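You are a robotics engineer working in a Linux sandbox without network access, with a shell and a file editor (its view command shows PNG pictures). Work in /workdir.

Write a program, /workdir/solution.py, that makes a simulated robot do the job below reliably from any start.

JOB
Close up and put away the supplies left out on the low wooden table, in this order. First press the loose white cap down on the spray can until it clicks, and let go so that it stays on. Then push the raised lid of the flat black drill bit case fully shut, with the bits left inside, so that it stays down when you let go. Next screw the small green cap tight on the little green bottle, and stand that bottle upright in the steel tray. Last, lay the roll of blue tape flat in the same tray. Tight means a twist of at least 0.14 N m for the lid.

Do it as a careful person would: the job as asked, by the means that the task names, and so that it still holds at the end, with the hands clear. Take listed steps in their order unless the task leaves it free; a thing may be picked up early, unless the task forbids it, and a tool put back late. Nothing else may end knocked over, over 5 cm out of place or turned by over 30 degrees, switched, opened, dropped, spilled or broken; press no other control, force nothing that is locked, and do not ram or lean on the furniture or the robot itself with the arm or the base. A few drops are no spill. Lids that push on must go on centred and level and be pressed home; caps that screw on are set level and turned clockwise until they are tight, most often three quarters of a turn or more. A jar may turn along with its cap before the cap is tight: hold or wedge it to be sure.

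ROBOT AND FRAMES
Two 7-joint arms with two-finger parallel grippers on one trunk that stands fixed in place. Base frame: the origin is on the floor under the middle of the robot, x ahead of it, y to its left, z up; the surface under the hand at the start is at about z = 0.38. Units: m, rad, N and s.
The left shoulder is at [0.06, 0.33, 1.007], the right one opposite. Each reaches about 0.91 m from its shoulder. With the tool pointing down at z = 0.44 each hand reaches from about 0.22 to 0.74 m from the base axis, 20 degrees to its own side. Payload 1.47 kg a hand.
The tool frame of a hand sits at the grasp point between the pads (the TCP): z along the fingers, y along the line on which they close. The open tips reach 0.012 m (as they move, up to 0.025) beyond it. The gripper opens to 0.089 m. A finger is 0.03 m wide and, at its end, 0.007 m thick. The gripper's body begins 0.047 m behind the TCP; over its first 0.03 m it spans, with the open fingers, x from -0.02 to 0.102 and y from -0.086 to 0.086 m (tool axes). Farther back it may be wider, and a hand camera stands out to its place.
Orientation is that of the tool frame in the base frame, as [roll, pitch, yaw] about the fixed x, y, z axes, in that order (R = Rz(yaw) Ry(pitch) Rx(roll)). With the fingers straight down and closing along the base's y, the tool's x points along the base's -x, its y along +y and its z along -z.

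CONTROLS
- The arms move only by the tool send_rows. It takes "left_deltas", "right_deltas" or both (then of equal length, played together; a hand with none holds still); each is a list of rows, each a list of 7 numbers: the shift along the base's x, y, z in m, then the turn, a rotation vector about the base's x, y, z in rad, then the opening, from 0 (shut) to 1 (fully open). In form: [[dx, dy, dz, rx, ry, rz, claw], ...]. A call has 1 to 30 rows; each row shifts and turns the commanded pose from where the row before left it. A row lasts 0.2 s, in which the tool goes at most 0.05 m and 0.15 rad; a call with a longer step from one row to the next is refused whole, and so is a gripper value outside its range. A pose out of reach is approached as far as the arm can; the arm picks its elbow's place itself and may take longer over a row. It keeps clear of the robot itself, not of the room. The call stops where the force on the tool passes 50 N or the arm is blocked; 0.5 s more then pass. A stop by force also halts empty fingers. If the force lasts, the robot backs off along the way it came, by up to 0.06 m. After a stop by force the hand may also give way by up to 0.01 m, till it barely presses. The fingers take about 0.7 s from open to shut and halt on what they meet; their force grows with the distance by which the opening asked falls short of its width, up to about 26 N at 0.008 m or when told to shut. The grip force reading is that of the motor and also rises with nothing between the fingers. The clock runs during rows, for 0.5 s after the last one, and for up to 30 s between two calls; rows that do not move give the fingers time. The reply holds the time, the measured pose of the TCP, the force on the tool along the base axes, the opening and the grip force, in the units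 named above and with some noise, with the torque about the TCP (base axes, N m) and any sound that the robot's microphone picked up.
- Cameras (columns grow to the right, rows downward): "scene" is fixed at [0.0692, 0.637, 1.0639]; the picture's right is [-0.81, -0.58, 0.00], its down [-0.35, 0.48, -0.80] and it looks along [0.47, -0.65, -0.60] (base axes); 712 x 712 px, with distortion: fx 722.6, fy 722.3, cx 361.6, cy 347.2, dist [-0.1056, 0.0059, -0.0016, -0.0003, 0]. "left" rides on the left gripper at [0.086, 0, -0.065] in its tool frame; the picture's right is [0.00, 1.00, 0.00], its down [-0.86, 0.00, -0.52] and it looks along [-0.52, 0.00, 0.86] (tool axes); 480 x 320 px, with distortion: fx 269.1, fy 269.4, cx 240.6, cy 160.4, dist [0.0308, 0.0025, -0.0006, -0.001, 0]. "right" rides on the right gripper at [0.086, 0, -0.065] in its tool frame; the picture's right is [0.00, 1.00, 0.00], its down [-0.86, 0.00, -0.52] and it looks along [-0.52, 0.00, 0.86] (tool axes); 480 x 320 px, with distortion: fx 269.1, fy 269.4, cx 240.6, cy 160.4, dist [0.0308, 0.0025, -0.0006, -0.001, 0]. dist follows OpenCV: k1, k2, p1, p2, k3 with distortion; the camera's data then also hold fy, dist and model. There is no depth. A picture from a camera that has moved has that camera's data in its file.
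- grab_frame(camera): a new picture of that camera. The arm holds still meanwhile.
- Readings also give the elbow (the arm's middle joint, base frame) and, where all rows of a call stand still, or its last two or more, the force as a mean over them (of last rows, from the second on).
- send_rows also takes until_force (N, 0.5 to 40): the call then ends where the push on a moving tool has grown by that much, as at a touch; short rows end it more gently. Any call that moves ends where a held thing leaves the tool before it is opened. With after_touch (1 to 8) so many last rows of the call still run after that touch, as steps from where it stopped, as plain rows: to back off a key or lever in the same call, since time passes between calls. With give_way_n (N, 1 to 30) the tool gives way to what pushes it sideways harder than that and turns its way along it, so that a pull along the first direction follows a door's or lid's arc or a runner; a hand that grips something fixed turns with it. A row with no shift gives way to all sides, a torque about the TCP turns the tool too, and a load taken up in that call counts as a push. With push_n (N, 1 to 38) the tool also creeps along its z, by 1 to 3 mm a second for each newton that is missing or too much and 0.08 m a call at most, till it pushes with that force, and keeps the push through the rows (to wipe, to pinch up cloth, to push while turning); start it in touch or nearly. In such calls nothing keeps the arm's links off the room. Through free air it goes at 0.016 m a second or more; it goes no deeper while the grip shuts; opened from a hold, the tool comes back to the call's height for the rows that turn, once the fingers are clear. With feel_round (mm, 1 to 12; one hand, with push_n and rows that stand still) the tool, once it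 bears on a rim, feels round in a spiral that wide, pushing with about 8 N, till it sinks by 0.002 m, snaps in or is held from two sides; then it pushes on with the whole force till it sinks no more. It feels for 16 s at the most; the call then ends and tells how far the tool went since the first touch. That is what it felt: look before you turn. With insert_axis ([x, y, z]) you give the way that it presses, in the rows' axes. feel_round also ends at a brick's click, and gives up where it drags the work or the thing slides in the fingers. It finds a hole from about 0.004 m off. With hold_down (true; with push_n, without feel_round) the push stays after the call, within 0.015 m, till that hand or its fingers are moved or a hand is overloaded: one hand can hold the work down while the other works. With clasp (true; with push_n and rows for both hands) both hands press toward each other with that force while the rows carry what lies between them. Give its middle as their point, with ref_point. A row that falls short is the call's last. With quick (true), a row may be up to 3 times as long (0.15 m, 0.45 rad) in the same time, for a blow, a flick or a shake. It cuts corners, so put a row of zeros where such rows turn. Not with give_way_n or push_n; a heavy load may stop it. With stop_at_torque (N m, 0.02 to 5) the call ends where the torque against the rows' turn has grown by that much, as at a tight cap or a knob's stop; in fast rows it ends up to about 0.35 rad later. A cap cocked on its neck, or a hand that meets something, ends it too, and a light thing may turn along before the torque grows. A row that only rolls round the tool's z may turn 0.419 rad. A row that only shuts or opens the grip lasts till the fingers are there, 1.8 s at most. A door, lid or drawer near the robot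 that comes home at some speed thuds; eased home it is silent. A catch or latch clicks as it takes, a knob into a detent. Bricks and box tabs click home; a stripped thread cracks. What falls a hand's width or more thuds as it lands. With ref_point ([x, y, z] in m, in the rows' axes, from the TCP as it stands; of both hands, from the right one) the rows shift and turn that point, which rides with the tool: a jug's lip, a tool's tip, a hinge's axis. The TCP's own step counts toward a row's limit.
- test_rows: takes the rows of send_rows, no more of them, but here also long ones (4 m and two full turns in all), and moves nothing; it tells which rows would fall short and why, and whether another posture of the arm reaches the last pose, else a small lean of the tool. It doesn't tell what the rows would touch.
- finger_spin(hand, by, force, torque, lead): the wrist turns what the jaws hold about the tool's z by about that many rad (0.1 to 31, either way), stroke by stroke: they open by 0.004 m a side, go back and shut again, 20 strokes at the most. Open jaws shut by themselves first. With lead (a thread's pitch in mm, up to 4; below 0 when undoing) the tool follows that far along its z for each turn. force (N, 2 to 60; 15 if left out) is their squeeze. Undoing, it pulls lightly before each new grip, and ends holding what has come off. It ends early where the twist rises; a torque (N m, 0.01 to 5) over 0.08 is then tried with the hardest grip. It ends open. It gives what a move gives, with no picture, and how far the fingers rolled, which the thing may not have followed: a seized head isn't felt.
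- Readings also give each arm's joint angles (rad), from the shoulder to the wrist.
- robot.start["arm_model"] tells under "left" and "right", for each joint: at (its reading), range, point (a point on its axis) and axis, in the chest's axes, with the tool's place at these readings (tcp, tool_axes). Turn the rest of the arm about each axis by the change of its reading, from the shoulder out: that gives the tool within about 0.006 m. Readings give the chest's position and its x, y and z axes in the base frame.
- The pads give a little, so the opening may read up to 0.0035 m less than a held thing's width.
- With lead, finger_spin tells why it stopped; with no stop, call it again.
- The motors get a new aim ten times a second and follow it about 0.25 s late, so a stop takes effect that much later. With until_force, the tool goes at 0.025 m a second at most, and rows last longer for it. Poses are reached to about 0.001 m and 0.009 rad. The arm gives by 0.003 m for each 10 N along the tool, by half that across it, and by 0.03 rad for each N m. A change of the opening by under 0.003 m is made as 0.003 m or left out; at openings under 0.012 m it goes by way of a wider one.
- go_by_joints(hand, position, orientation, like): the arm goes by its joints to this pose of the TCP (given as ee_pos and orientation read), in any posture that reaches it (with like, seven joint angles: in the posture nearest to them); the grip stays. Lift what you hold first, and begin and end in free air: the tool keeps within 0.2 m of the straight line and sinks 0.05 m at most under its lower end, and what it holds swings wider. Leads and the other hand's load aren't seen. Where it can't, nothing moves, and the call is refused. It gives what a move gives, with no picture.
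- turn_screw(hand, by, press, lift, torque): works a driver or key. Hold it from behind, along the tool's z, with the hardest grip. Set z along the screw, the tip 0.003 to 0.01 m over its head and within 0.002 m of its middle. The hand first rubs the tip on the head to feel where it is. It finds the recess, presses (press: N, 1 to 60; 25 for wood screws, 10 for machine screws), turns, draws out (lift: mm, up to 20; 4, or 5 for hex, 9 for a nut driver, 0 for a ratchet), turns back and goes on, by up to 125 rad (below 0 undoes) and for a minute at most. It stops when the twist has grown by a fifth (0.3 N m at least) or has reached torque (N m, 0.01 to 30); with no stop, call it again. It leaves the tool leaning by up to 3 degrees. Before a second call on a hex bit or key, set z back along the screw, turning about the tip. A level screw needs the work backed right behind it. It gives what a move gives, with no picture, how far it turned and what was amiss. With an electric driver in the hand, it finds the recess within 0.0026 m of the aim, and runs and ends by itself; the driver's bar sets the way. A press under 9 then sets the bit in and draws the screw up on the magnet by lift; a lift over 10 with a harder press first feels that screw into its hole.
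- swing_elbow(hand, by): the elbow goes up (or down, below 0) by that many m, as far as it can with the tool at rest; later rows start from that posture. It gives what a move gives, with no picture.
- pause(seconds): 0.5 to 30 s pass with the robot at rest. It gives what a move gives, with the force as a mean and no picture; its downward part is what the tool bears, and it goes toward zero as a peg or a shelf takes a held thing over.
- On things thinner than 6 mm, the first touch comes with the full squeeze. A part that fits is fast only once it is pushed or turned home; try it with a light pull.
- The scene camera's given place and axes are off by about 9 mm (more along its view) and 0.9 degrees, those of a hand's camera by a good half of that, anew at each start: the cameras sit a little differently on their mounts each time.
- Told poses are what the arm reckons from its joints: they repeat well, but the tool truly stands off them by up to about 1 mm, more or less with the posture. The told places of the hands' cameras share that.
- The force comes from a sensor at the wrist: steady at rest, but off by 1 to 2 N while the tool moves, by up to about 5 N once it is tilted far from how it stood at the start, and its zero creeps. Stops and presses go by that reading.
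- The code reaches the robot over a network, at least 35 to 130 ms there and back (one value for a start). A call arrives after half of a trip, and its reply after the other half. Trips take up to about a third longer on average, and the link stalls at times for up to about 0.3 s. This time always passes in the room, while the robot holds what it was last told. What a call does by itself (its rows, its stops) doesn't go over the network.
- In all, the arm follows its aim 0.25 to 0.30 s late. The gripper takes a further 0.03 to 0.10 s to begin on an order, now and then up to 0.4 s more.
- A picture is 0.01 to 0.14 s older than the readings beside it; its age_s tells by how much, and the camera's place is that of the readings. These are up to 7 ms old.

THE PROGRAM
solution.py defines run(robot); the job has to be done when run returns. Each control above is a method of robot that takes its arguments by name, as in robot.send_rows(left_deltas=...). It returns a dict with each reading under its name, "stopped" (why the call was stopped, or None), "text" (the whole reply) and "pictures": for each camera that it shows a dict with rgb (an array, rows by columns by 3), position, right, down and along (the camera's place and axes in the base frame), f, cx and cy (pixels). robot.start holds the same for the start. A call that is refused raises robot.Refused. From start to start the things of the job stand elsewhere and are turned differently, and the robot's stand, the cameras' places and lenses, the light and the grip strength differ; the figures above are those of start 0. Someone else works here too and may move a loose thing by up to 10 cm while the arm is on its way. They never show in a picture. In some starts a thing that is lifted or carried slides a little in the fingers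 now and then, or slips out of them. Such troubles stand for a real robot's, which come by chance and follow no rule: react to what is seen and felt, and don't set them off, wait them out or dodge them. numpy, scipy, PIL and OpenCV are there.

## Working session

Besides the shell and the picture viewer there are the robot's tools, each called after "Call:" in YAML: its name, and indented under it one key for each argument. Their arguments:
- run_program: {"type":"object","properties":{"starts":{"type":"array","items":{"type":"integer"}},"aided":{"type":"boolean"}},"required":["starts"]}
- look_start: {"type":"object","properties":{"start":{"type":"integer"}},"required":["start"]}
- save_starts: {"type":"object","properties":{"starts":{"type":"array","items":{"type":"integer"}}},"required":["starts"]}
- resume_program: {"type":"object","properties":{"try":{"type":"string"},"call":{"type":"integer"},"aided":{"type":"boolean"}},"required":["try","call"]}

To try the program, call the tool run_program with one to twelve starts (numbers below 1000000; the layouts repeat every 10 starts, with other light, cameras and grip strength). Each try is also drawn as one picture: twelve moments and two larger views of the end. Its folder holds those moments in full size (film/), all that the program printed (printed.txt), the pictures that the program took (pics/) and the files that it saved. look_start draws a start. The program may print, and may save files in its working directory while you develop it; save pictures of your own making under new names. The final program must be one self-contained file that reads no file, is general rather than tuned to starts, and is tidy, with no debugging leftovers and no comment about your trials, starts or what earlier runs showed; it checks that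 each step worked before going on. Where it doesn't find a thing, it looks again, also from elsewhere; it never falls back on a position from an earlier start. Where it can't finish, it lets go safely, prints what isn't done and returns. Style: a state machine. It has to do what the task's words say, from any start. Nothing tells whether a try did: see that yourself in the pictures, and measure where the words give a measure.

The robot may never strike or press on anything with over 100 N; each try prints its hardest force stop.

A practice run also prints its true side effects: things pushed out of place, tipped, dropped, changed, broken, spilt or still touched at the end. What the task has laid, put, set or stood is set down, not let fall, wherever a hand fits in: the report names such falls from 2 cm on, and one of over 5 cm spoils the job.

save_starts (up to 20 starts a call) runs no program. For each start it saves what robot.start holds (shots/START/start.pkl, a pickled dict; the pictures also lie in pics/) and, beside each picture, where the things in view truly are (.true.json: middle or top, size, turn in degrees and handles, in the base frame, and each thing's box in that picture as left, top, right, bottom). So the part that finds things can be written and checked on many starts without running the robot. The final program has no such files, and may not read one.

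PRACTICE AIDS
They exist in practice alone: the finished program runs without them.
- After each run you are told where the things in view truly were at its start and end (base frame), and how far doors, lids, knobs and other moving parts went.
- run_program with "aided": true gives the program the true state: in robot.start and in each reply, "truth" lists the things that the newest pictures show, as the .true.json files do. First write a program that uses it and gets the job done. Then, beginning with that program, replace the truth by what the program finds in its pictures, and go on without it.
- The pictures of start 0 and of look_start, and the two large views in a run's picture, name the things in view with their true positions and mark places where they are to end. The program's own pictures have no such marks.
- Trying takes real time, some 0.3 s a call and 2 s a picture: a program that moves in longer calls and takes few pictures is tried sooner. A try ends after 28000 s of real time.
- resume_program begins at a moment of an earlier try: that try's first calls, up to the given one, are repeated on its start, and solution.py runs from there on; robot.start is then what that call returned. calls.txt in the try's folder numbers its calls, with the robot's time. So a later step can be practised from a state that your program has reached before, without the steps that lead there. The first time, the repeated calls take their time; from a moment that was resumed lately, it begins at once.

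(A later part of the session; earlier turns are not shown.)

```bash
cd /workdir; cat > dev/log.sh <<'E'
# usage: log.sh run [from] [to]
sed -e 's/stops so far: [^N]*N//' -e 's/left_mean force: \[[^]]*\] right_mean force: \[[^]]*\]//' -e 's/the force on the tool changed by as much as was asked.*/TOUCH/' -e 's/stopped in row [0-9]* ([a-z]* hand): //' -e 's/, /,/g' -e 's/^ *//' /workdir/runs/$1/printed.txt | cut -c1-210 | nl -w1 -s' ' | sed -n "${2:-1},${3:-9999}p"
E
sh dev/log.sh 014_start5 8 135
```

```text
8 fetch white cap
9 r 15.8 [0.3895,-0.2604,0.7792] yaw -0.09 tilt 0.00 F [-0.2,-0.1,-0.1] Tz -0.01 o 0.0889 q [-0.2,-0.0,0.4,2.7,0.0,0.4,-2.9]
10 r 16.6 [0.3902,-0.2599,0.7803] yaw -0.09 tilt 0.00 F [-0.3,0.2,-0.1] Tz -0.01 o 0.0889 q [-0.2,-0.0,0.4,2.7,0.0,0.5,-2.9]
11 try white cap left cost 0.97 [ 0.28  -0.12   0.418  0.75   0.   ]
12 l 20.2 [0.2803,-0.1204,0.6407] yaw 0.75 tilt 0.00 F [-0.2,-0.1,0.2] Tz 0.0 o 0.0889 q [0.6,0.9,0.5,2.0,-0.8,0.5,-0.7]
13 l 22.3 [0.2799,-0.1206,0.4876] yaw 0.75 tilt 0.00 F [-0.3,-0.1,-0.1] Tz 0.0 o 0.0889 q [0.8,1.3,0.3,1.7,-1.0,0.3,-0.6]
14 l 23.1 [0.2798,-0.1199,0.4885] yaw 0.75 tilt 0.01 F [0.7,0.6,0.1] Tz 0.0 o 0.0889 q [0.8,1.3,0.3,1.7,-1.0,0.3,-0.6]
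15 l 26.7 [0.2798,-0.1199,0.4179] yaw 0.75 tilt 0.00 F [-0.3,0.0,0.0] Tz 0.0 o 0.0889 q [0.8,1.5,0.2,1.5,-1.0,0.3,-0.6]
16 l 28.5 [0.2795,-0.1201,0.4185] yaw 0.75 tilt 0.00 F [-0.3,0.2,0.7] Tz -0.01 o 0.0597 q [0.8,1.5,0.2,1.5,-1.0,0.3,-0.6] 
17 l 29.4 [0.2796,-0.1195,0.4421] yaw 0.75 tilt 0.00 F [-0.1,0.2,-0.6] Tz -0.01 o 0.0597 q [0.8,1.4,0.3,1.6,-1.0,0.3,-0.6]
18 fit white cap
19 in hand white cap change [-0.0005  0.     -0.0004] tilt 0
20 try spray can left cost 0.54 [ 0.597 -0.023  0.565 -0.     0.   ]
21 l 32.4 [0.2796,-0.1191,0.6225] yaw 0.75 tilt 0.00 F [-0.1,0.1,-0.3] Tz 0.0 o 0.0597 q [0.6,0.9,0.4,2.0,-0.9,0.5,-0.7]
22 l 35.9 [0.5979,-0.0233,0.6254] yaw 0.00 tilt 0.00 F [-0.3,0.0,0.1] Tz 0.0 o 0.0597 q [0.2,1.3,0.6,1.3,-0.8,0.9,-2.2]
23 l 36.7 [0.5961,-0.0235,0.6251] yaw 0.00 tilt 0.00 F [0.1,-0.1,0.1] Tz 0.0 o 0.0597 q [0.2,1.3,0.6,1.3,-0.8,0.8,-2.2]
24 truth white cap [0.596,-0.023,0.613] tilt 0
25 in hand white cap change [ 0.0001  0.0005 -0.0004] tilt 0
26 l 37.9 [0.5967,-0.0221,0.6053] yaw -0.01 tilt 0.00 F [-0.1,0.1,-0.1] Tz 0.0 o 0.064 q [0.2,1.3,0.6,1.2,-0.8,0.8,-2.2]
27 l 38.6 [0.5975,-0.0237,0.6047] yaw 0.00 tilt 0.00 F [0.0,0.2,0.0] Tz 0.0 o 0.0659 q [0.2,1.3,0.6,1.2,-0.8,0.8,-2.2]
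28 l 39.4 [0.5975,-0.0223,0.6048] yaw 0.00 tilt 0.00 F [0.0,0.2,0.0] Tz 0.0 o 0.0659 q [0.2,1.3,0.6,1.2,-0.8,0.8,-2.2]
29 l 42.0 [0.5971,-0.0233,0.5655] yaw 0.00 tilt 0.00 F [0.3,0.1,0.6] Tz -0.01 o 0.0659 q [0.2,1.4,0.6,1.1,-0.8,0.8,-2.2] TOUCH
30 l 42.8 [0.5976,-0.0236,0.5654] yaw 0.00 tilt 0.00 F [-0.8,0.8,3.8] Tz 0.0 o 0.0659 q [0.2,1.4,0.6,1.1,-0.8,0.8,-2.2]
31 l 43.6 [0.5981,-0.024,0.5653] yaw 0.00 tilt 0.00 F [-1.4,2.0,7.5] Tz 0.0 o 0.0659 q [0.2,1.4,0.6,1.1,-0.8,0.8,-2.2]
32 l 44.3 [0.5985,-0.0243,0.5653] yaw 0.00 tilt 0.00 F [-2.4,2.3,10.6] Tz 0.0 o 0.0659 q [0.2,1.4,0.6,1.1,-0.8,0.8,-2.2]
33 l 45.1 [0.5993,-0.0249,0.5644] yaw 0.00 tilt 0.00 F [-2.7,2.6,12.3] Tz 0.0 o 0.0659 q [0.2,1.4,0.6,1.1,-0.8,0.8,-2.2] heard: snap
34 l 46.1 [0.5975,-0.0238,0.564] yaw -0.00 tilt 0.00 F [0.2,0.8,1.8] Tz 0.02 o 0.0659 q [0.2,1.4,0.6,1.1,-0.8,0.8,-2.2]
35 l 47.0 [0.5966,-0.0237,0.5635] yaw -0.00 tilt 0.00 F [0.2,0.1,0.2] Tz 0.0 o 0.0889 q [0.2,1.4,0.6,1.1,-0.8,0.8,-2.2] 
36 l 48.2 [0.597,-0.0227,0.6335] yaw -0.00 tilt 0.00 F [0.0,0.2,0.3] Tz 0.0 o 0.0889 q [0.2,1.2,0.6,1.3,-0.8,0.9,-2.2]
37 shut case
38 try drill bit case left cost 1.91 [ 0.5017  0.0971  0.4331 -0.3     0.3   ]
39 l 49.2 [0.5968,-0.024,0.6402] yaw -0.00 tilt 0.00 F [-0.3,0.2,-0.2] Tz -0.01 o 0.0889 q [0.2,1.2,0.6,1.3,-0.8,0.9,-2.2]
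40 l 51.4 [0.5753,0.0972,0.6404] yaw -0.29 tilt 0.30 F [0.5,-0.2,0.4] Tz 0.0 o 0.0889 q [0.0,0.9,0.3,1.9,-1.3,0.2,-2.0]
41 l 53.3 [0.5743,0.098,0.5364] yaw -0.31 tilt 0.30 F [0.1,-0.2,0.4] Tz 0.01 o 0.0889 q [0.1,1.2,0.2,1.6,-1.5,0.1,-1.8]
42 l 54.8 [0.5743,0.0979,0.5365] yaw -0.31 tilt 0.30 F [0.1,-0.3,0.4] Tz 0.01 o 0.0 q [0.1,1.2,0.2,1.6,-1.5,0.2,-1.8] 
43 l 57.7 [0.5749,0.0964,0.476] yaw -0.30 tilt 0.30 F [-0.3,0.2,0.6] Tz -0.01 o 0.0 q [0.2,1.4,0.2,1.5,-1.6,0.1,-1.7]
44 l 62.5 [0.5017,0.0977,0.4447] yaw -0.30 tilt 0.30 F [0.7,0.0,0.4] Tz -0.01 o 0.0 q [0.2,1.4,0.2,1.5,-2.1,0.2,-1.2]
45 l 64.0 [0.5004,0.0971,0.4331] yaw -0.30 tilt 0.30 F [-0.6,0.0,1.6] Tz -0.01 o 0.0 q [0.2,1.4,0.2,1.5,-2.1,0.2,-1.2] heard: thud TOUCH
46 l 64.7 [0.502,0.097,0.4329] yaw -0.30 tilt 0.30 F [-1.2,0.2,4.7] Tz 0.0 o 0.0 q [0.2,1.5,0.2,1.5,-2.1,0.2,-1.2]
47 l 65.5 [0.5027,0.0965,0.4327] yaw -0.30 tilt 0.30 F [-2.4,1.4,9.5] Tz -0.01 o 0.0 q [0.2,1.5,0.2,1.5,-2.1,0.2,-1.2]
48 l 66.3 [0.5028,0.0964,0.4326] yaw -0.30 tilt 0.30 F [-2.6,1.8,13.3] Tz 0.0 o 0.0 q [0.2,1.5,0.2,1.5,-2.1,0.2,-1.2]
49 l 67.2 [0.501,0.0973,0.4337] yaw -0.30 tilt 0.30 F [0.6,-0.2,0.4] Tz 0.0 o 0.0 q [0.2,1.4,0.2,1.5,-2.1,0.2,-1.2]
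50 l 68.6 [0.5013,0.097,0.5237] yaw -0.30 tilt 0.31 F [0.5,-0.3,0.2] Tz 0.0 o 0.0 q [0.2,1.2,0.2,1.8,-2.0,0.2,-1.2]
51 l 69.9 [0.5016,0.0969,0.5238] yaw -0.30 tilt 0.31 F [0.5,-0.2,0.1] Tz 0.0 o 0.0889 q [0.2,1.2,0.2,1.8,-2.0,0.2,-1.2] 
52 stage bottle
53 l 71.3 [0.5009,0.0971,0.6395] yaw -0.30 tilt 0.30 F [0.0,-0.4,0.0] Tz 0.01 o 0.0889 q [0.3,0.8,0.1,2.1,-1.6,0.1,-1.5]
54 l 73.8 [0.3902,0.4206,0.7809] yaw 0.56 tilt 0.00 F [-0.4,-0.1,0.1] Tz -0.01 o 0.0889 q [-0.9,-0.0,0.7,2.7,0.0,0.5,-2.9]
55 l 74.6 [0.3908,0.4192,0.7801] yaw 0.57 tilt 0.00 F [0.0,0.2,0.1] Tz -0.01 o 0.0889 q [-0.9,-0.0,0.7,2.7,0.0,0.5,-2.9]
56 hold [ 0.4  -0.08  0.38  0.9   0.96] cost 1.74
57 try bottle left cost 1.27 [0.656 0.16  0.511 0.6   0.   ]
58 l 77.7 [0.6553,0.1604,0.6393] yaw 0.60 tilt 0.01 F [-0.3,-0.6,-0.2] Tz -0.01 o 0.0889 q [-0.0,1.1,0.4,1.5,-0.5,0.7,-2.0]
59 l 78.6 [0.6568,0.1601,0.5818] yaw 0.60 tilt 0.01 F [-0.1,-0.3,0.2] Tz 0.0 o 0.0889 q [-0.0,1.2,0.4,1.4,-0.6,0.7,-2.0]
60 l 80.2 [0.6552,0.16,0.5456] yaw 0.60 tilt 0.01 F [-0.3,0.2,0.1] Tz 0.0 o 0.046 q [0.0,1.3,0.3,1.3,-0.6,0.6,-2.0]
61 l 82.2 [0.6559,0.1598,0.5116] yaw 0.60 tilt 0.01 F [-0.1,0.1,0.1] Tz 0.0 o 0.046 q [0.0,1.4,0.3,1.2,-0.6,0.6,-2.0]
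62 l 83.0 [0.656,0.16,0.5107] yaw 0.61 tilt 0.00 F [0.1,-0.1,0.1] Tz 0.0 o 0.046 q [0.0,1.4,0.3,1.2,-0.6,0.6,-2.0]
63 l 84.2 [0.6561,0.1599,0.511] yaw 0.61 tilt 0.00 F [0.2,-0.2,0.8] Tz -0.01 o 0.0257 q [0.0,1.4,0.3,1.2,-0.6,0.6,-2.0] 
64 l 85.2 [0.6555,0.1605,0.5357] yaw 0.61 tilt 0.01 F [-0.3,-0.1,-0.4] Tz -0.01 o 0.0257 q [0.0,1.4,0.3,1.2,-0.6,0.6,-2.0]
65 in hand bottle change [-0.0015  0.0003 -0.0003] tilt 0
66 try place for the bottle left cost 0.95 [ 0.4   -0.08   0.511  0.9    0.   ]
67 l 86.7 [0.6558,0.1592,0.5758] yaw 0.61 tilt 0.01 F [-0.2,0.2,-0.7] Tz 0.0 o 0.0257 q [0.0,1.2,0.4,1.3,-0.6,0.7,-1.9]
68 l 89.6 [0.4605,0.001,0.5754] yaw 0.81 tilt 0.01 F [-0.5,-0.1,-0.3] Tz 0.0 o 0.0257 q [0.4,1.0,0.2,1.9,-0.6,0.3,-1.2]
69 l 91.4 [0.3998,-0.0806,0.576] yaw 0.90 tilt 0.01 F [-0.2,0.1,-0.3] Tz -0.01 o 0.0257 q [0.6,1.0,0.2,1.8,-0.6,0.4,-1.0]
70 l 92.3 [0.4003,-0.0796,0.5411] yaw 0.90 tilt 0.01 F [-0.3,0.0,0.0] Tz -0.01 o 0.0257 q [0.6,1.1,0.2,1.7,-0.6,0.3,-1.0]
71 truth bottle [0.401,-0.079,0.474] tilt 0
72 in hand bottle change [-0.0002  0.      0.0001] tilt 0
73 l 94.6 [0.4004,-0.08,0.512] yaw 0.90 tilt 0.00 F [0.0,0.1,2.0] Tz -0.01 o 0.025 q [0.7,1.2,0.2,1.7,-0.6,0.3,-1.0] TOUCH
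74 l 95.6 [0.3997,-0.0797,0.5107] yaw 0.90 tilt 0.00 F [-0.2,-0.1,-0.1] Tz 0.0 o 0.0378 q [0.6,1.2,0.2,1.7,-0.6,0.3,-1.0] 
75 l 96.7 [0.4003,-0.0796,0.5813] yaw 0.90 tilt 0.00 F [-0.3,0.0,0.0] Tz -0.01 o 0.0378 q [0.6,1.0,0.2,1.8,-0.6,0.4,-1.0]
76 l 97.8 [0.3994,-0.0798,0.581] yaw 0.90 tilt 0.00 F [-0.1,-0.1,0.4] Tz -0.01 o 0.0889 q [0.6,1.0,0.2,1.8,-0.6,0.4,-1.0] 
77 hold bottle
78 l 99.1 [0.3997,-0.0799,0.6401] yaw 0.90 tilt 0.00 F [0.2,0.1,0.0] Tz 0.0 o 0.0889 q [0.6,0.9,0.3,1.9,-0.5,0.5,-1.0]
79 l 102.3 [0.3909,0.4219,0.78] yaw 0.56 tilt 0.00 F [-0.1,0.2,0.1] Tz 0.0 o 0.0889 q [-0.8,-0.0,0.5,2.7,0.0,0.5,-2.9]
80 l 103.2 [0.3898,0.4187,0.7804] yaw 0.57 tilt 0.00 F [-0.1,0.1,-0.1] Tz 0.0 o 0.0889 q [-0.8,-0.0,0.6,2.7,0.0,0.5,-2.9]
81 hold [ 0.401 -0.078  0.38   0.9    0.96 ] cost 1.73
82 r 106.2 [0.3762,-0.109,0.6457] yaw 0.90 tilt 0.51 F [0.2,-0.2,0.7] Tz 0.02 o 0.0889 q [1.2,1.1,-0.7,2.6,-0.7,-1.1,-2.6]
83 r 106.9 [0.3762,-0.1088,0.6447] yaw 0.90 tilt 0.51 F [0.4,0.0,0.4] Tz 0.03 o 0.0889 q [1.2,1.1,-0.7,2.6,-0.7,-1.1,-2.6]
84 r 108.3 [0.3761,-0.109,0.5344] yaw 0.90 tilt 0.81 F [0.3,0.1,0.6] Tz 0.04 o 0.0889 q [1.0,1.6,-0.4,2.2,-0.2,-1.5,-2.7]
85 r 112.9 [0.3947,-0.0849,0.455] yaw 0.90 tilt 0.96 F [0.3,-0.2,0.6] Tz 0.06 o 0.0889 q [0.9,2.0,-0.3,1.7,-0.1,-1.5,-2.8]
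86 r 113.7 [0.395,-0.0859,0.454] yaw 0.90 tilt 0.96 F [0.2,0.0,0.5] Tz 0.05 o 0.0889 q [0.9,2.0,-0.3,1.7,-0.1,-1.5,-2.8]
87 r 114.4 [0.3952,-0.0861,0.4548] yaw 0.91 tilt 0.96 F [0.3,-0.1,0.6] Tz 0.07 o 0.0889 q [0.9,2.0,-0.4,1.7,-0.1,-1.5,-2.8]
88 r 116.1 [0.3952,-0.0861,0.4548] yaw 0.91 tilt 0.96 F [0.3,-0.2,0.5] Tz 0.06 o 0.0425 q [0.9,2.0,-0.4,1.7,-0.1,-1.5,-2.8] 
89 fetch green cap
90 try green cap left cost 0.66 [0.57   0.3    0.4085 4.05   0.    ]
91 l 121.2 [0.5264,0.3285,0.6748] yaw -3.08 tilt 0.00 F [-0.1,0.0,-0.4] Tz -0.01 o 0.0889 q [0.0,0.6,0.0,2.2,0.0,0.3,0.1]
92 l 123.1 [0.5705,0.3006,0.6413] yaw -2.24 tilt 0.00 F [-0.2,0.2,0.0] Tz 0.0 o 0.0889 q [0.2,0.8,-0.1,2.0,0.3,0.4,0.8]
93 l 124.9 [0.5695,0.2994,0.4777] yaw -2.23 tilt 0.00 F [-0.1,0.4,0.0] Tz 0.0 o 0.0889 q [0.2,1.3,-0.1,1.7,0.3,0.2,0.7]
94 l 126.2 [0.5698,0.2999,0.4439] yaw -2.24 tilt 0.00 F [-0.1,0.0,0.3] Tz 0.0 o 0.0519 q [0.2,1.4,-0.1,1.6,0.3,0.2,0.7]
95 l 128.4 [0.5699,0.3002,0.4093] yaw -2.23 tilt 0.00 F [-0.5,0.3,0.3] Tz 0.0 o 0.0519 q [0.2,1.5,-0.1,1.5,0.3,0.2,0.8]
96 l 129.2 [0.57,0.3001,0.4078] yaw -2.23 tilt 0.00 F [-0.4,0.1,-0.1] Tz 0.0 o 0.0519 q [0.2,1.5,-0.1,1.5,0.3,0.2,0.8]
97 l 130.0 [0.57,0.3,0.4088] yaw -2.23 tilt 0.00 F [-0.3,-0.1,-0.3] Tz 0.0 o 0.0519 q [0.2,1.5,-0.1,1.5,0.3,0.2,0.8]
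98 l 131.2 [0.5699,0.3,0.4087] yaw -2.23 tilt 0.00 F [-0.3,0.0,-0.1] Tz 0.0 o 0.0277 q [0.2,1.5,-0.1,1.5,0.3,0.2,0.8] 
99 l 132.2 [0.5701,0.2996,0.434] yaw -2.23 tilt 0.00 F [-0.3,-0.2,-0.2] Tz -0.01 o 0.0277 q [0.2,1.4,-0.1,1.5,0.3,0.2,0.7]
100 seat green cap
101 in hand green cap change [ 0.0003 -0.0003  0.0005] tilt 0
102 try bottle left cost 0.00 [ 0.401  -0.078   0.5265  3.6416  0.    ]
103 l 136.7 [0.4009,-0.078,0.5758] yaw -1.84 tilt 0.00 F [-0.2,0.2,-0.1] Tz 0.0 o 0.0273 q [1.2,1.0,-0.3,1.8,0.6,0.4,1.8]
104 l 137.4 [0.4004,-0.0781,0.5772] yaw -1.84 tilt 0.00 F [0.0,0.0,-0.4] Tz -0.01 o 0.0273 q [1.2,1.0,-0.3,1.8,0.6,0.4,1.8]
105 truth green cap [0.401,-0.078,0.558] tilt 0
106 in hand green cap change [ 0.0003  0.0005 -0.0013] tilt 0
107 l 138.8 [0.4016,-0.0794,0.5446] yaw -1.84 tilt 0.00 F [-0.2,0.0,0.0] Tz -0.01 o 0.0273 q [1.1,1.1,-0.2,1.7,0.5,0.3,1.8]
108 l 139.6 [0.401,-0.0781,0.5436] yaw -1.84 tilt 0.00 F [-0.6,0.3,-0.2] Tz -0.01 o 0.0273 q [1.1,1.1,-0.2,1.7,0.5,0.3,1.8]
109 l 140.3 [0.4009,-0.0803,0.5449] yaw -1.84 tilt 0.01 F [-0.2,0.2,0.0] Tz -0.01 o 0.0273 q [1.1,1.1,-0.2,1.7,0.5,0.3,1.8]
110 l 142.1 [0.4011,-0.0787,0.5259] yaw -1.84 tilt 0.00 F [-0.2,-0.3,0.1] Tz -0.02 o 0.0273 q [1.0,1.2,-0.1,1.7,0.4,0.3,1.9] TOUCH
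111 l 143.0 [0.401,-0.0785,0.5258] yaw -1.84 tilt 0.00 F [-0.2,0.2,-0.1] Tz -0.01 o 0.0406 q [1.0,1.2,-0.1,1.7,0.4,0.3,1.9] 
112 tighten
113 l 143.8 [0.4011,-0.0787,0.5259] yaw -1.84 tilt 0.00 F [-0.2,0.4,0.0] Tz -0.01 o 0.0406 q [1.0,1.2,-0.1,1.7,0.4,0.3,1.9]
114 l 144.8 [0.4012,-0.0787,0.526] yaw -1.84 tilt 0.00 F [-0.2,0.2,0.4] Tz 0.01 o 0.0273 q [1.0,1.2,-0.1,1.7,0.4,0.3,1.9] 
115 l 147.0 [0.4013,-0.0788,0.5255] yaw -2.64 tilt 0.00 F [-0.1,0.3,-0.2] Tz 0.02 o 0.0273 q [0.9,1.1,-0.0,1.7,0.1,0.3,1.3]
116 screwed 0.80 twist 0.03 holder 0.03
117 l 147.9 [0.4013,-0.0788,0.5255] yaw -2.64 tilt 0.00 F [-0.4,0.4,-0.2] Tz 0.0 o 0.0406 q [0.9,1.1,-0.0,1.7,0.1,0.3,1.3] 
118 l 149.9 [0.401,-0.0779,0.5253] yaw -1.84 tilt 0.00 F [-0.3,0.0,-0.1] Tz 0.01 o 0.0406 q [1.1,1.2,-0.1,1.7,0.5,0.3,1.9]
119 l 150.7 [0.4015,-0.0795,0.5257] yaw -1.84 tilt 0.00 F [-0.1,0.0,-0.3] Tz 0.0 o 0.0406 q [1.1,1.2,-0.2,1.7,0.4,0.3,1.9]
120 l 151.5 [0.4013,-0.0785,0.5256] yaw -1.84 tilt 0.00 F [-0.3,0.3,-0.2] Tz 0.0 o 0.0406 q [1.1,1.2,-0.2,1.7,0.4,0.3,1.9]
121 l 152.6 [0.4013,-0.0783,0.5257] yaw -1.85 tilt 0.00 F [0.0,0.4,-0.1] Tz -0.01 o 0.0273 q [1.1,1.2,-0.1,1.7,0.5,0.3,1.9] 
122 l 154.8 [0.4016,-0.0789,0.5252] yaw -2.64 tilt 0.00 F [0.7,1.1,2.6] Tz 0.01 o 0.0273 q [0.9,1.1,-0.0,1.7,0.1,0.3,1.3]
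123 screwed 1.60 twist 0.01 holder 0.03
124 l 155.8 [0.4007,-0.079,0.5247] yaw -2.64 tilt 0.00 F [0.1,0.2,-0.1] Tz 0.0 o 0.0398 q [0.9,1.1,-0.0,1.7,0.1,0.3,1.3] 
125 l 157.8 [0.4015,-0.0785,0.5254] yaw -1.84 tilt 0.01 F [-0.6,0.0,0.0] Tz 0.0 o 0.0398 q [1.0,1.2,-0.1,1.7,0.5,0.3,1.8]
126 l 158.9 [0.4017,-0.0784,0.5254] yaw -1.84 tilt 0.01 F [-0.5,0.1,0.2] Tz 0.0 o 0.0277 q [1.0,1.2,-0.1,1.7,0.5,0.3,1.8] 
127 l 161.1 [0.4019,-0.0786,0.525] yaw -2.64 tilt 0.01 F [0.2,0.0,0.1] Tz 0.01 o 0.0277 q [0.9,1.1,-0.0,1.7,0.2,0.3,1.3]
128 screwed 2.40 twist 0.01 holder 0.04
129 l 162.1 [0.4019,-0.0787,0.525] yaw -2.64 tilt 0.01 F [0.1,0.1,0.1] Tz 0.0 o 0.0398 q [0.9,1.1,-0.0,1.7,0.2,0.3,1.3] 
130 l 164.0 [0.4012,-0.0787,0.5249] yaw -1.84 tilt 0.00 F [-0.2,-0.2,0.0] Tz -0.01 o 0.0398 q [1.0,1.2,-0.1,1.7,0.4,0.3,1.9]
131 l 165.2 [0.4013,-0.0789,0.5251] yaw -1.84 tilt 0.00 F [0.1,-0.2,0.3] Tz 0.0 o 0.0277 q [1.0,1.2,-0.1,1.7,0.4,0.3,1.9] 
132 l 167.4 [0.4015,-0.0791,0.5246] yaw -2.64 tilt 0.00 F [-0.3,0.4,2.6] Tz 0.0 o 0.0277 q [0.9,1.1,-0.0,1.7,0.1,0.3,1.3]
133 screwed 3.20 twist 0.01 holder 0.01
134 l 168.4 [0.4013,-0.0787,0.5238] yaw -2.64 tilt 0.00 F [-0.3,-0.2,0.0] Tz 0.0 o 0.0398 q [0.9,1.2,-0.0,1.7,0.1,0.3,1.3] 
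135 l 170.4 [0.4005,-0.0785,0.5251] yaw -1.84 tilt 0.01 F [-0.6,0.1,0.0] Tz -0.01 o 0.0398 q [1.1,1.2,-0.1,1.7,0.5,0.3,1.9]
```

```bash
cd /workdir; sh dev/log.sh 014_start5 136 245 | cut -c1-330 | sed -e 's/ q \[[^]]*\]//' | awk 'NR<22 || /stop|setback|try|truth|^[0-9]+ [a-z][a-z]/'; grep -n -m1 -B3 -A3 "57 N" runs/014_start5/printed.txt | cut -c1-420
```

```text
136 l 171.1 [0.4019,-0.0789,0.5234] yaw -1.85 tilt 0.01 F [-0.3,0.2,0.0] Tz -0.01 o 0.0398
137 l 171.9 [0.4006,-0.0786,0.5248] yaw -1.84 tilt 0.01 F [-0.5,0.1,-0.3] Tz -0.01 o 0.0398
138 l 172.7 [0.4014,-0.0783,0.5236] yaw -1.84 tilt 0.01 F [-0.2,-0.2,-0.1] Tz -0.01 o 0.0398
139 l 173.7 [0.4014,-0.0789,0.5238] yaw -1.84 tilt 0.01 F [-0.8,0.1,-0.1] Tz 0.0 o 0.0273 
140 l 175.8 [0.4016,-0.079,0.5234] yaw -2.64 tilt 0.01 F [-0.4,0.2,0.1] Tz 0.0 o 0.0273
141 screwed 4.00 twist 0.01 holder 0.05
142 l 176.8 [0.4014,-0.0791,0.5235] yaw -2.64 tilt 0.00 F [-0.2,0.0,-0.4] Tz 0.0 o 0.0398 
143 l 178.8 [0.4019,-0.078,0.5245] yaw -1.85 tilt 0.01 F [-0.5,-0.4,0.3] Tz 0.0 o 0.0398
144 l 179.5 [0.4007,-0.0783,0.5237] yaw -1.84 tilt 0.00 F [-0.5,-0.1,0.0] Tz 0.0 o 0.0398
145 l 180.3 [0.4009,-0.0796,0.5236] yaw -1.84 tilt 0.00 F [-0.3,-0.3,-0.1] Tz 0.0 o 0.0398
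146 l 181.1 [0.4016,-0.0783,0.5242] yaw -1.84 tilt 0.01 F [-0.3,-0.2,-0.4] Tz -0.01 o 0.0398
147 l 182.1 [0.4015,-0.0787,0.5244] yaw -1.84 tilt 0.00 F [0.1,-0.2,-0.3] Tz -0.01 o 0.0273 
148 l 183.8 [0.4016,-0.0787,0.5241] yaw -2.26 tilt 0.01 F [-0.3,0.0,-0.2] Tz -0.13 o 0.0273 the torque grew by the amount asked; the commanded pose is now the measured one
149 l 184.6 [0.4018,-0.0787,0.5241] yaw -2.29 tilt 0.00 F [-0.3,-0.2,0.0] Tz 0.15 o 0.0273
150 l 185.4 [0.4018,-0.0788,0.5241] yaw -2.33 tilt 0.00 F [-0.3,-0.3,-0.2] Tz 0.18 o 0.0273
151 l 186.1 [0.4018,-0.0788,0.5241] yaw -2.37 tilt 0.00 F [-0.2,0.1,0.0] Tz 0.19 o 0.0273
152 l 186.9 [0.4019,-0.0788,0.5241] yaw -2.41 tilt 0.00 F [-0.5,-0.2,0.2] Tz 0.22 o 0.0273
153 screwed 4.56 twist 0.23 holder -0.17
154 l 187.9 [0.4019,-0.0788,0.5241] yaw -2.42 tilt 0.00 F [-0.2,0.2,0.1] Tz -0.01 o 0.0406 
155 l 189.0 [0.4015,-0.078,0.5945] yaw -2.42 tilt 0.00 F [-0.6,-0.3,-0.3] Tz 0.0 o 0.0406
156 r 190.2 [0.3951,-0.0861,0.4548] yaw 0.90 tilt 0.96 F [0.3,-0.1,0.6] Tz 0.07 o 0.0889 
160 stow bottle
162 setback: the right arm was stopped: the force on the tool passed its limit at 57 N (the readings are from after the stop) (hand on the other arm); the commanded pose is now the measured one
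163 recover
173 survey
180 stow bottle
183 try bottle left cost 11.02 [ 0.401 -0.079  0.511 -0.     0.   ]
190 in hand bottle change [-0.0002 -0.0005  0.0002] tilt 1
191 try tray left cost 10.82 [ 0.367  -0.0076  0.515   0.3     0.    ]
195 truth bottle [0.366,-0.007,0.488] tilt 0
196 truth green cap [0.367,-0.007,0.547] tilt 0
197 in hand bottle change [ 0.0004  0.0002 -0.0003] tilt 0
204 stow tape
205 try tape left cost 8.28 [0.4305 0.1779 0.4083 4.65   0.6   ]
214 in hand tape change [ 0.0003 -0.0005 -0.0001] tilt 1
215 try tray left cost 6.96 [0.3553 0.0789 0.4123 4.65   0.6   ]
219 truth tape [0.355,0.071,0.434] tilt 0
220 in hand tape change [-0.0002 -0.0005 -0.0001] tilt 0
227 check
232 the job is done
158-    r 193.0 [0.3761, -0.1086, 0.5344] yaw 0.90 tilt 0.81 F [0.1, 0.0, 0.6] Tz 0.03 o 0.0889 q [0.8, 1.6, -0.3, 2.2, -0.3, -1.5, -3.0]
159-    r 194.2 [0.3747, -0.1123, 0.6424] yaw 0.90 tilt 0.52 F [-1.6, -4.7, -5.2] Tz -0.03 o 0.0889 q [1.1, 1.0, -0.6, 2.6, -0.6, -1.1, -2.7]
160-stow bottle
161:    r 197.3 [0.369, -0.1779, 0.7145] yaw 0.38 tilt 0.20 F [-8.1, -3.4, 2.4] Tz -0.03 o 0.0889 q [0.4, 0.3, -0.2, 2.7, -1.2, -0.1, -2.1] the left wrist leant on something, up to 27 N stops so far: 1, the hardest at 57 N stopped in row 7 (right hand): the force on the tool passed its limit at 57 N (the readings are from after the
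162-  setback: the right arm was stopped: stopped in row 7 (right hand): the force on the tool passed its limit at 57 N (the readings are from after the stop) (hand on the other arm); the commanded pose is now the measured one
163-recover
164-    l 198.5 [0.4126, -0.1127, 0.6274] yaw -2.39 tilt 0.02 F [-0.2, -0.8, 0.1] Tz 0.03 o 0.0889 q [1.0, 0.9, -0.1, 1.7, 0.3, 0.5, 1.5] left_mean force: [-0.05, -0.47, -0.01] right_mean force: [-0.47, -0.07, 0.04] the left wrist leant on something, up to 5 N stops so far: 1, the hardest at 57 N
```

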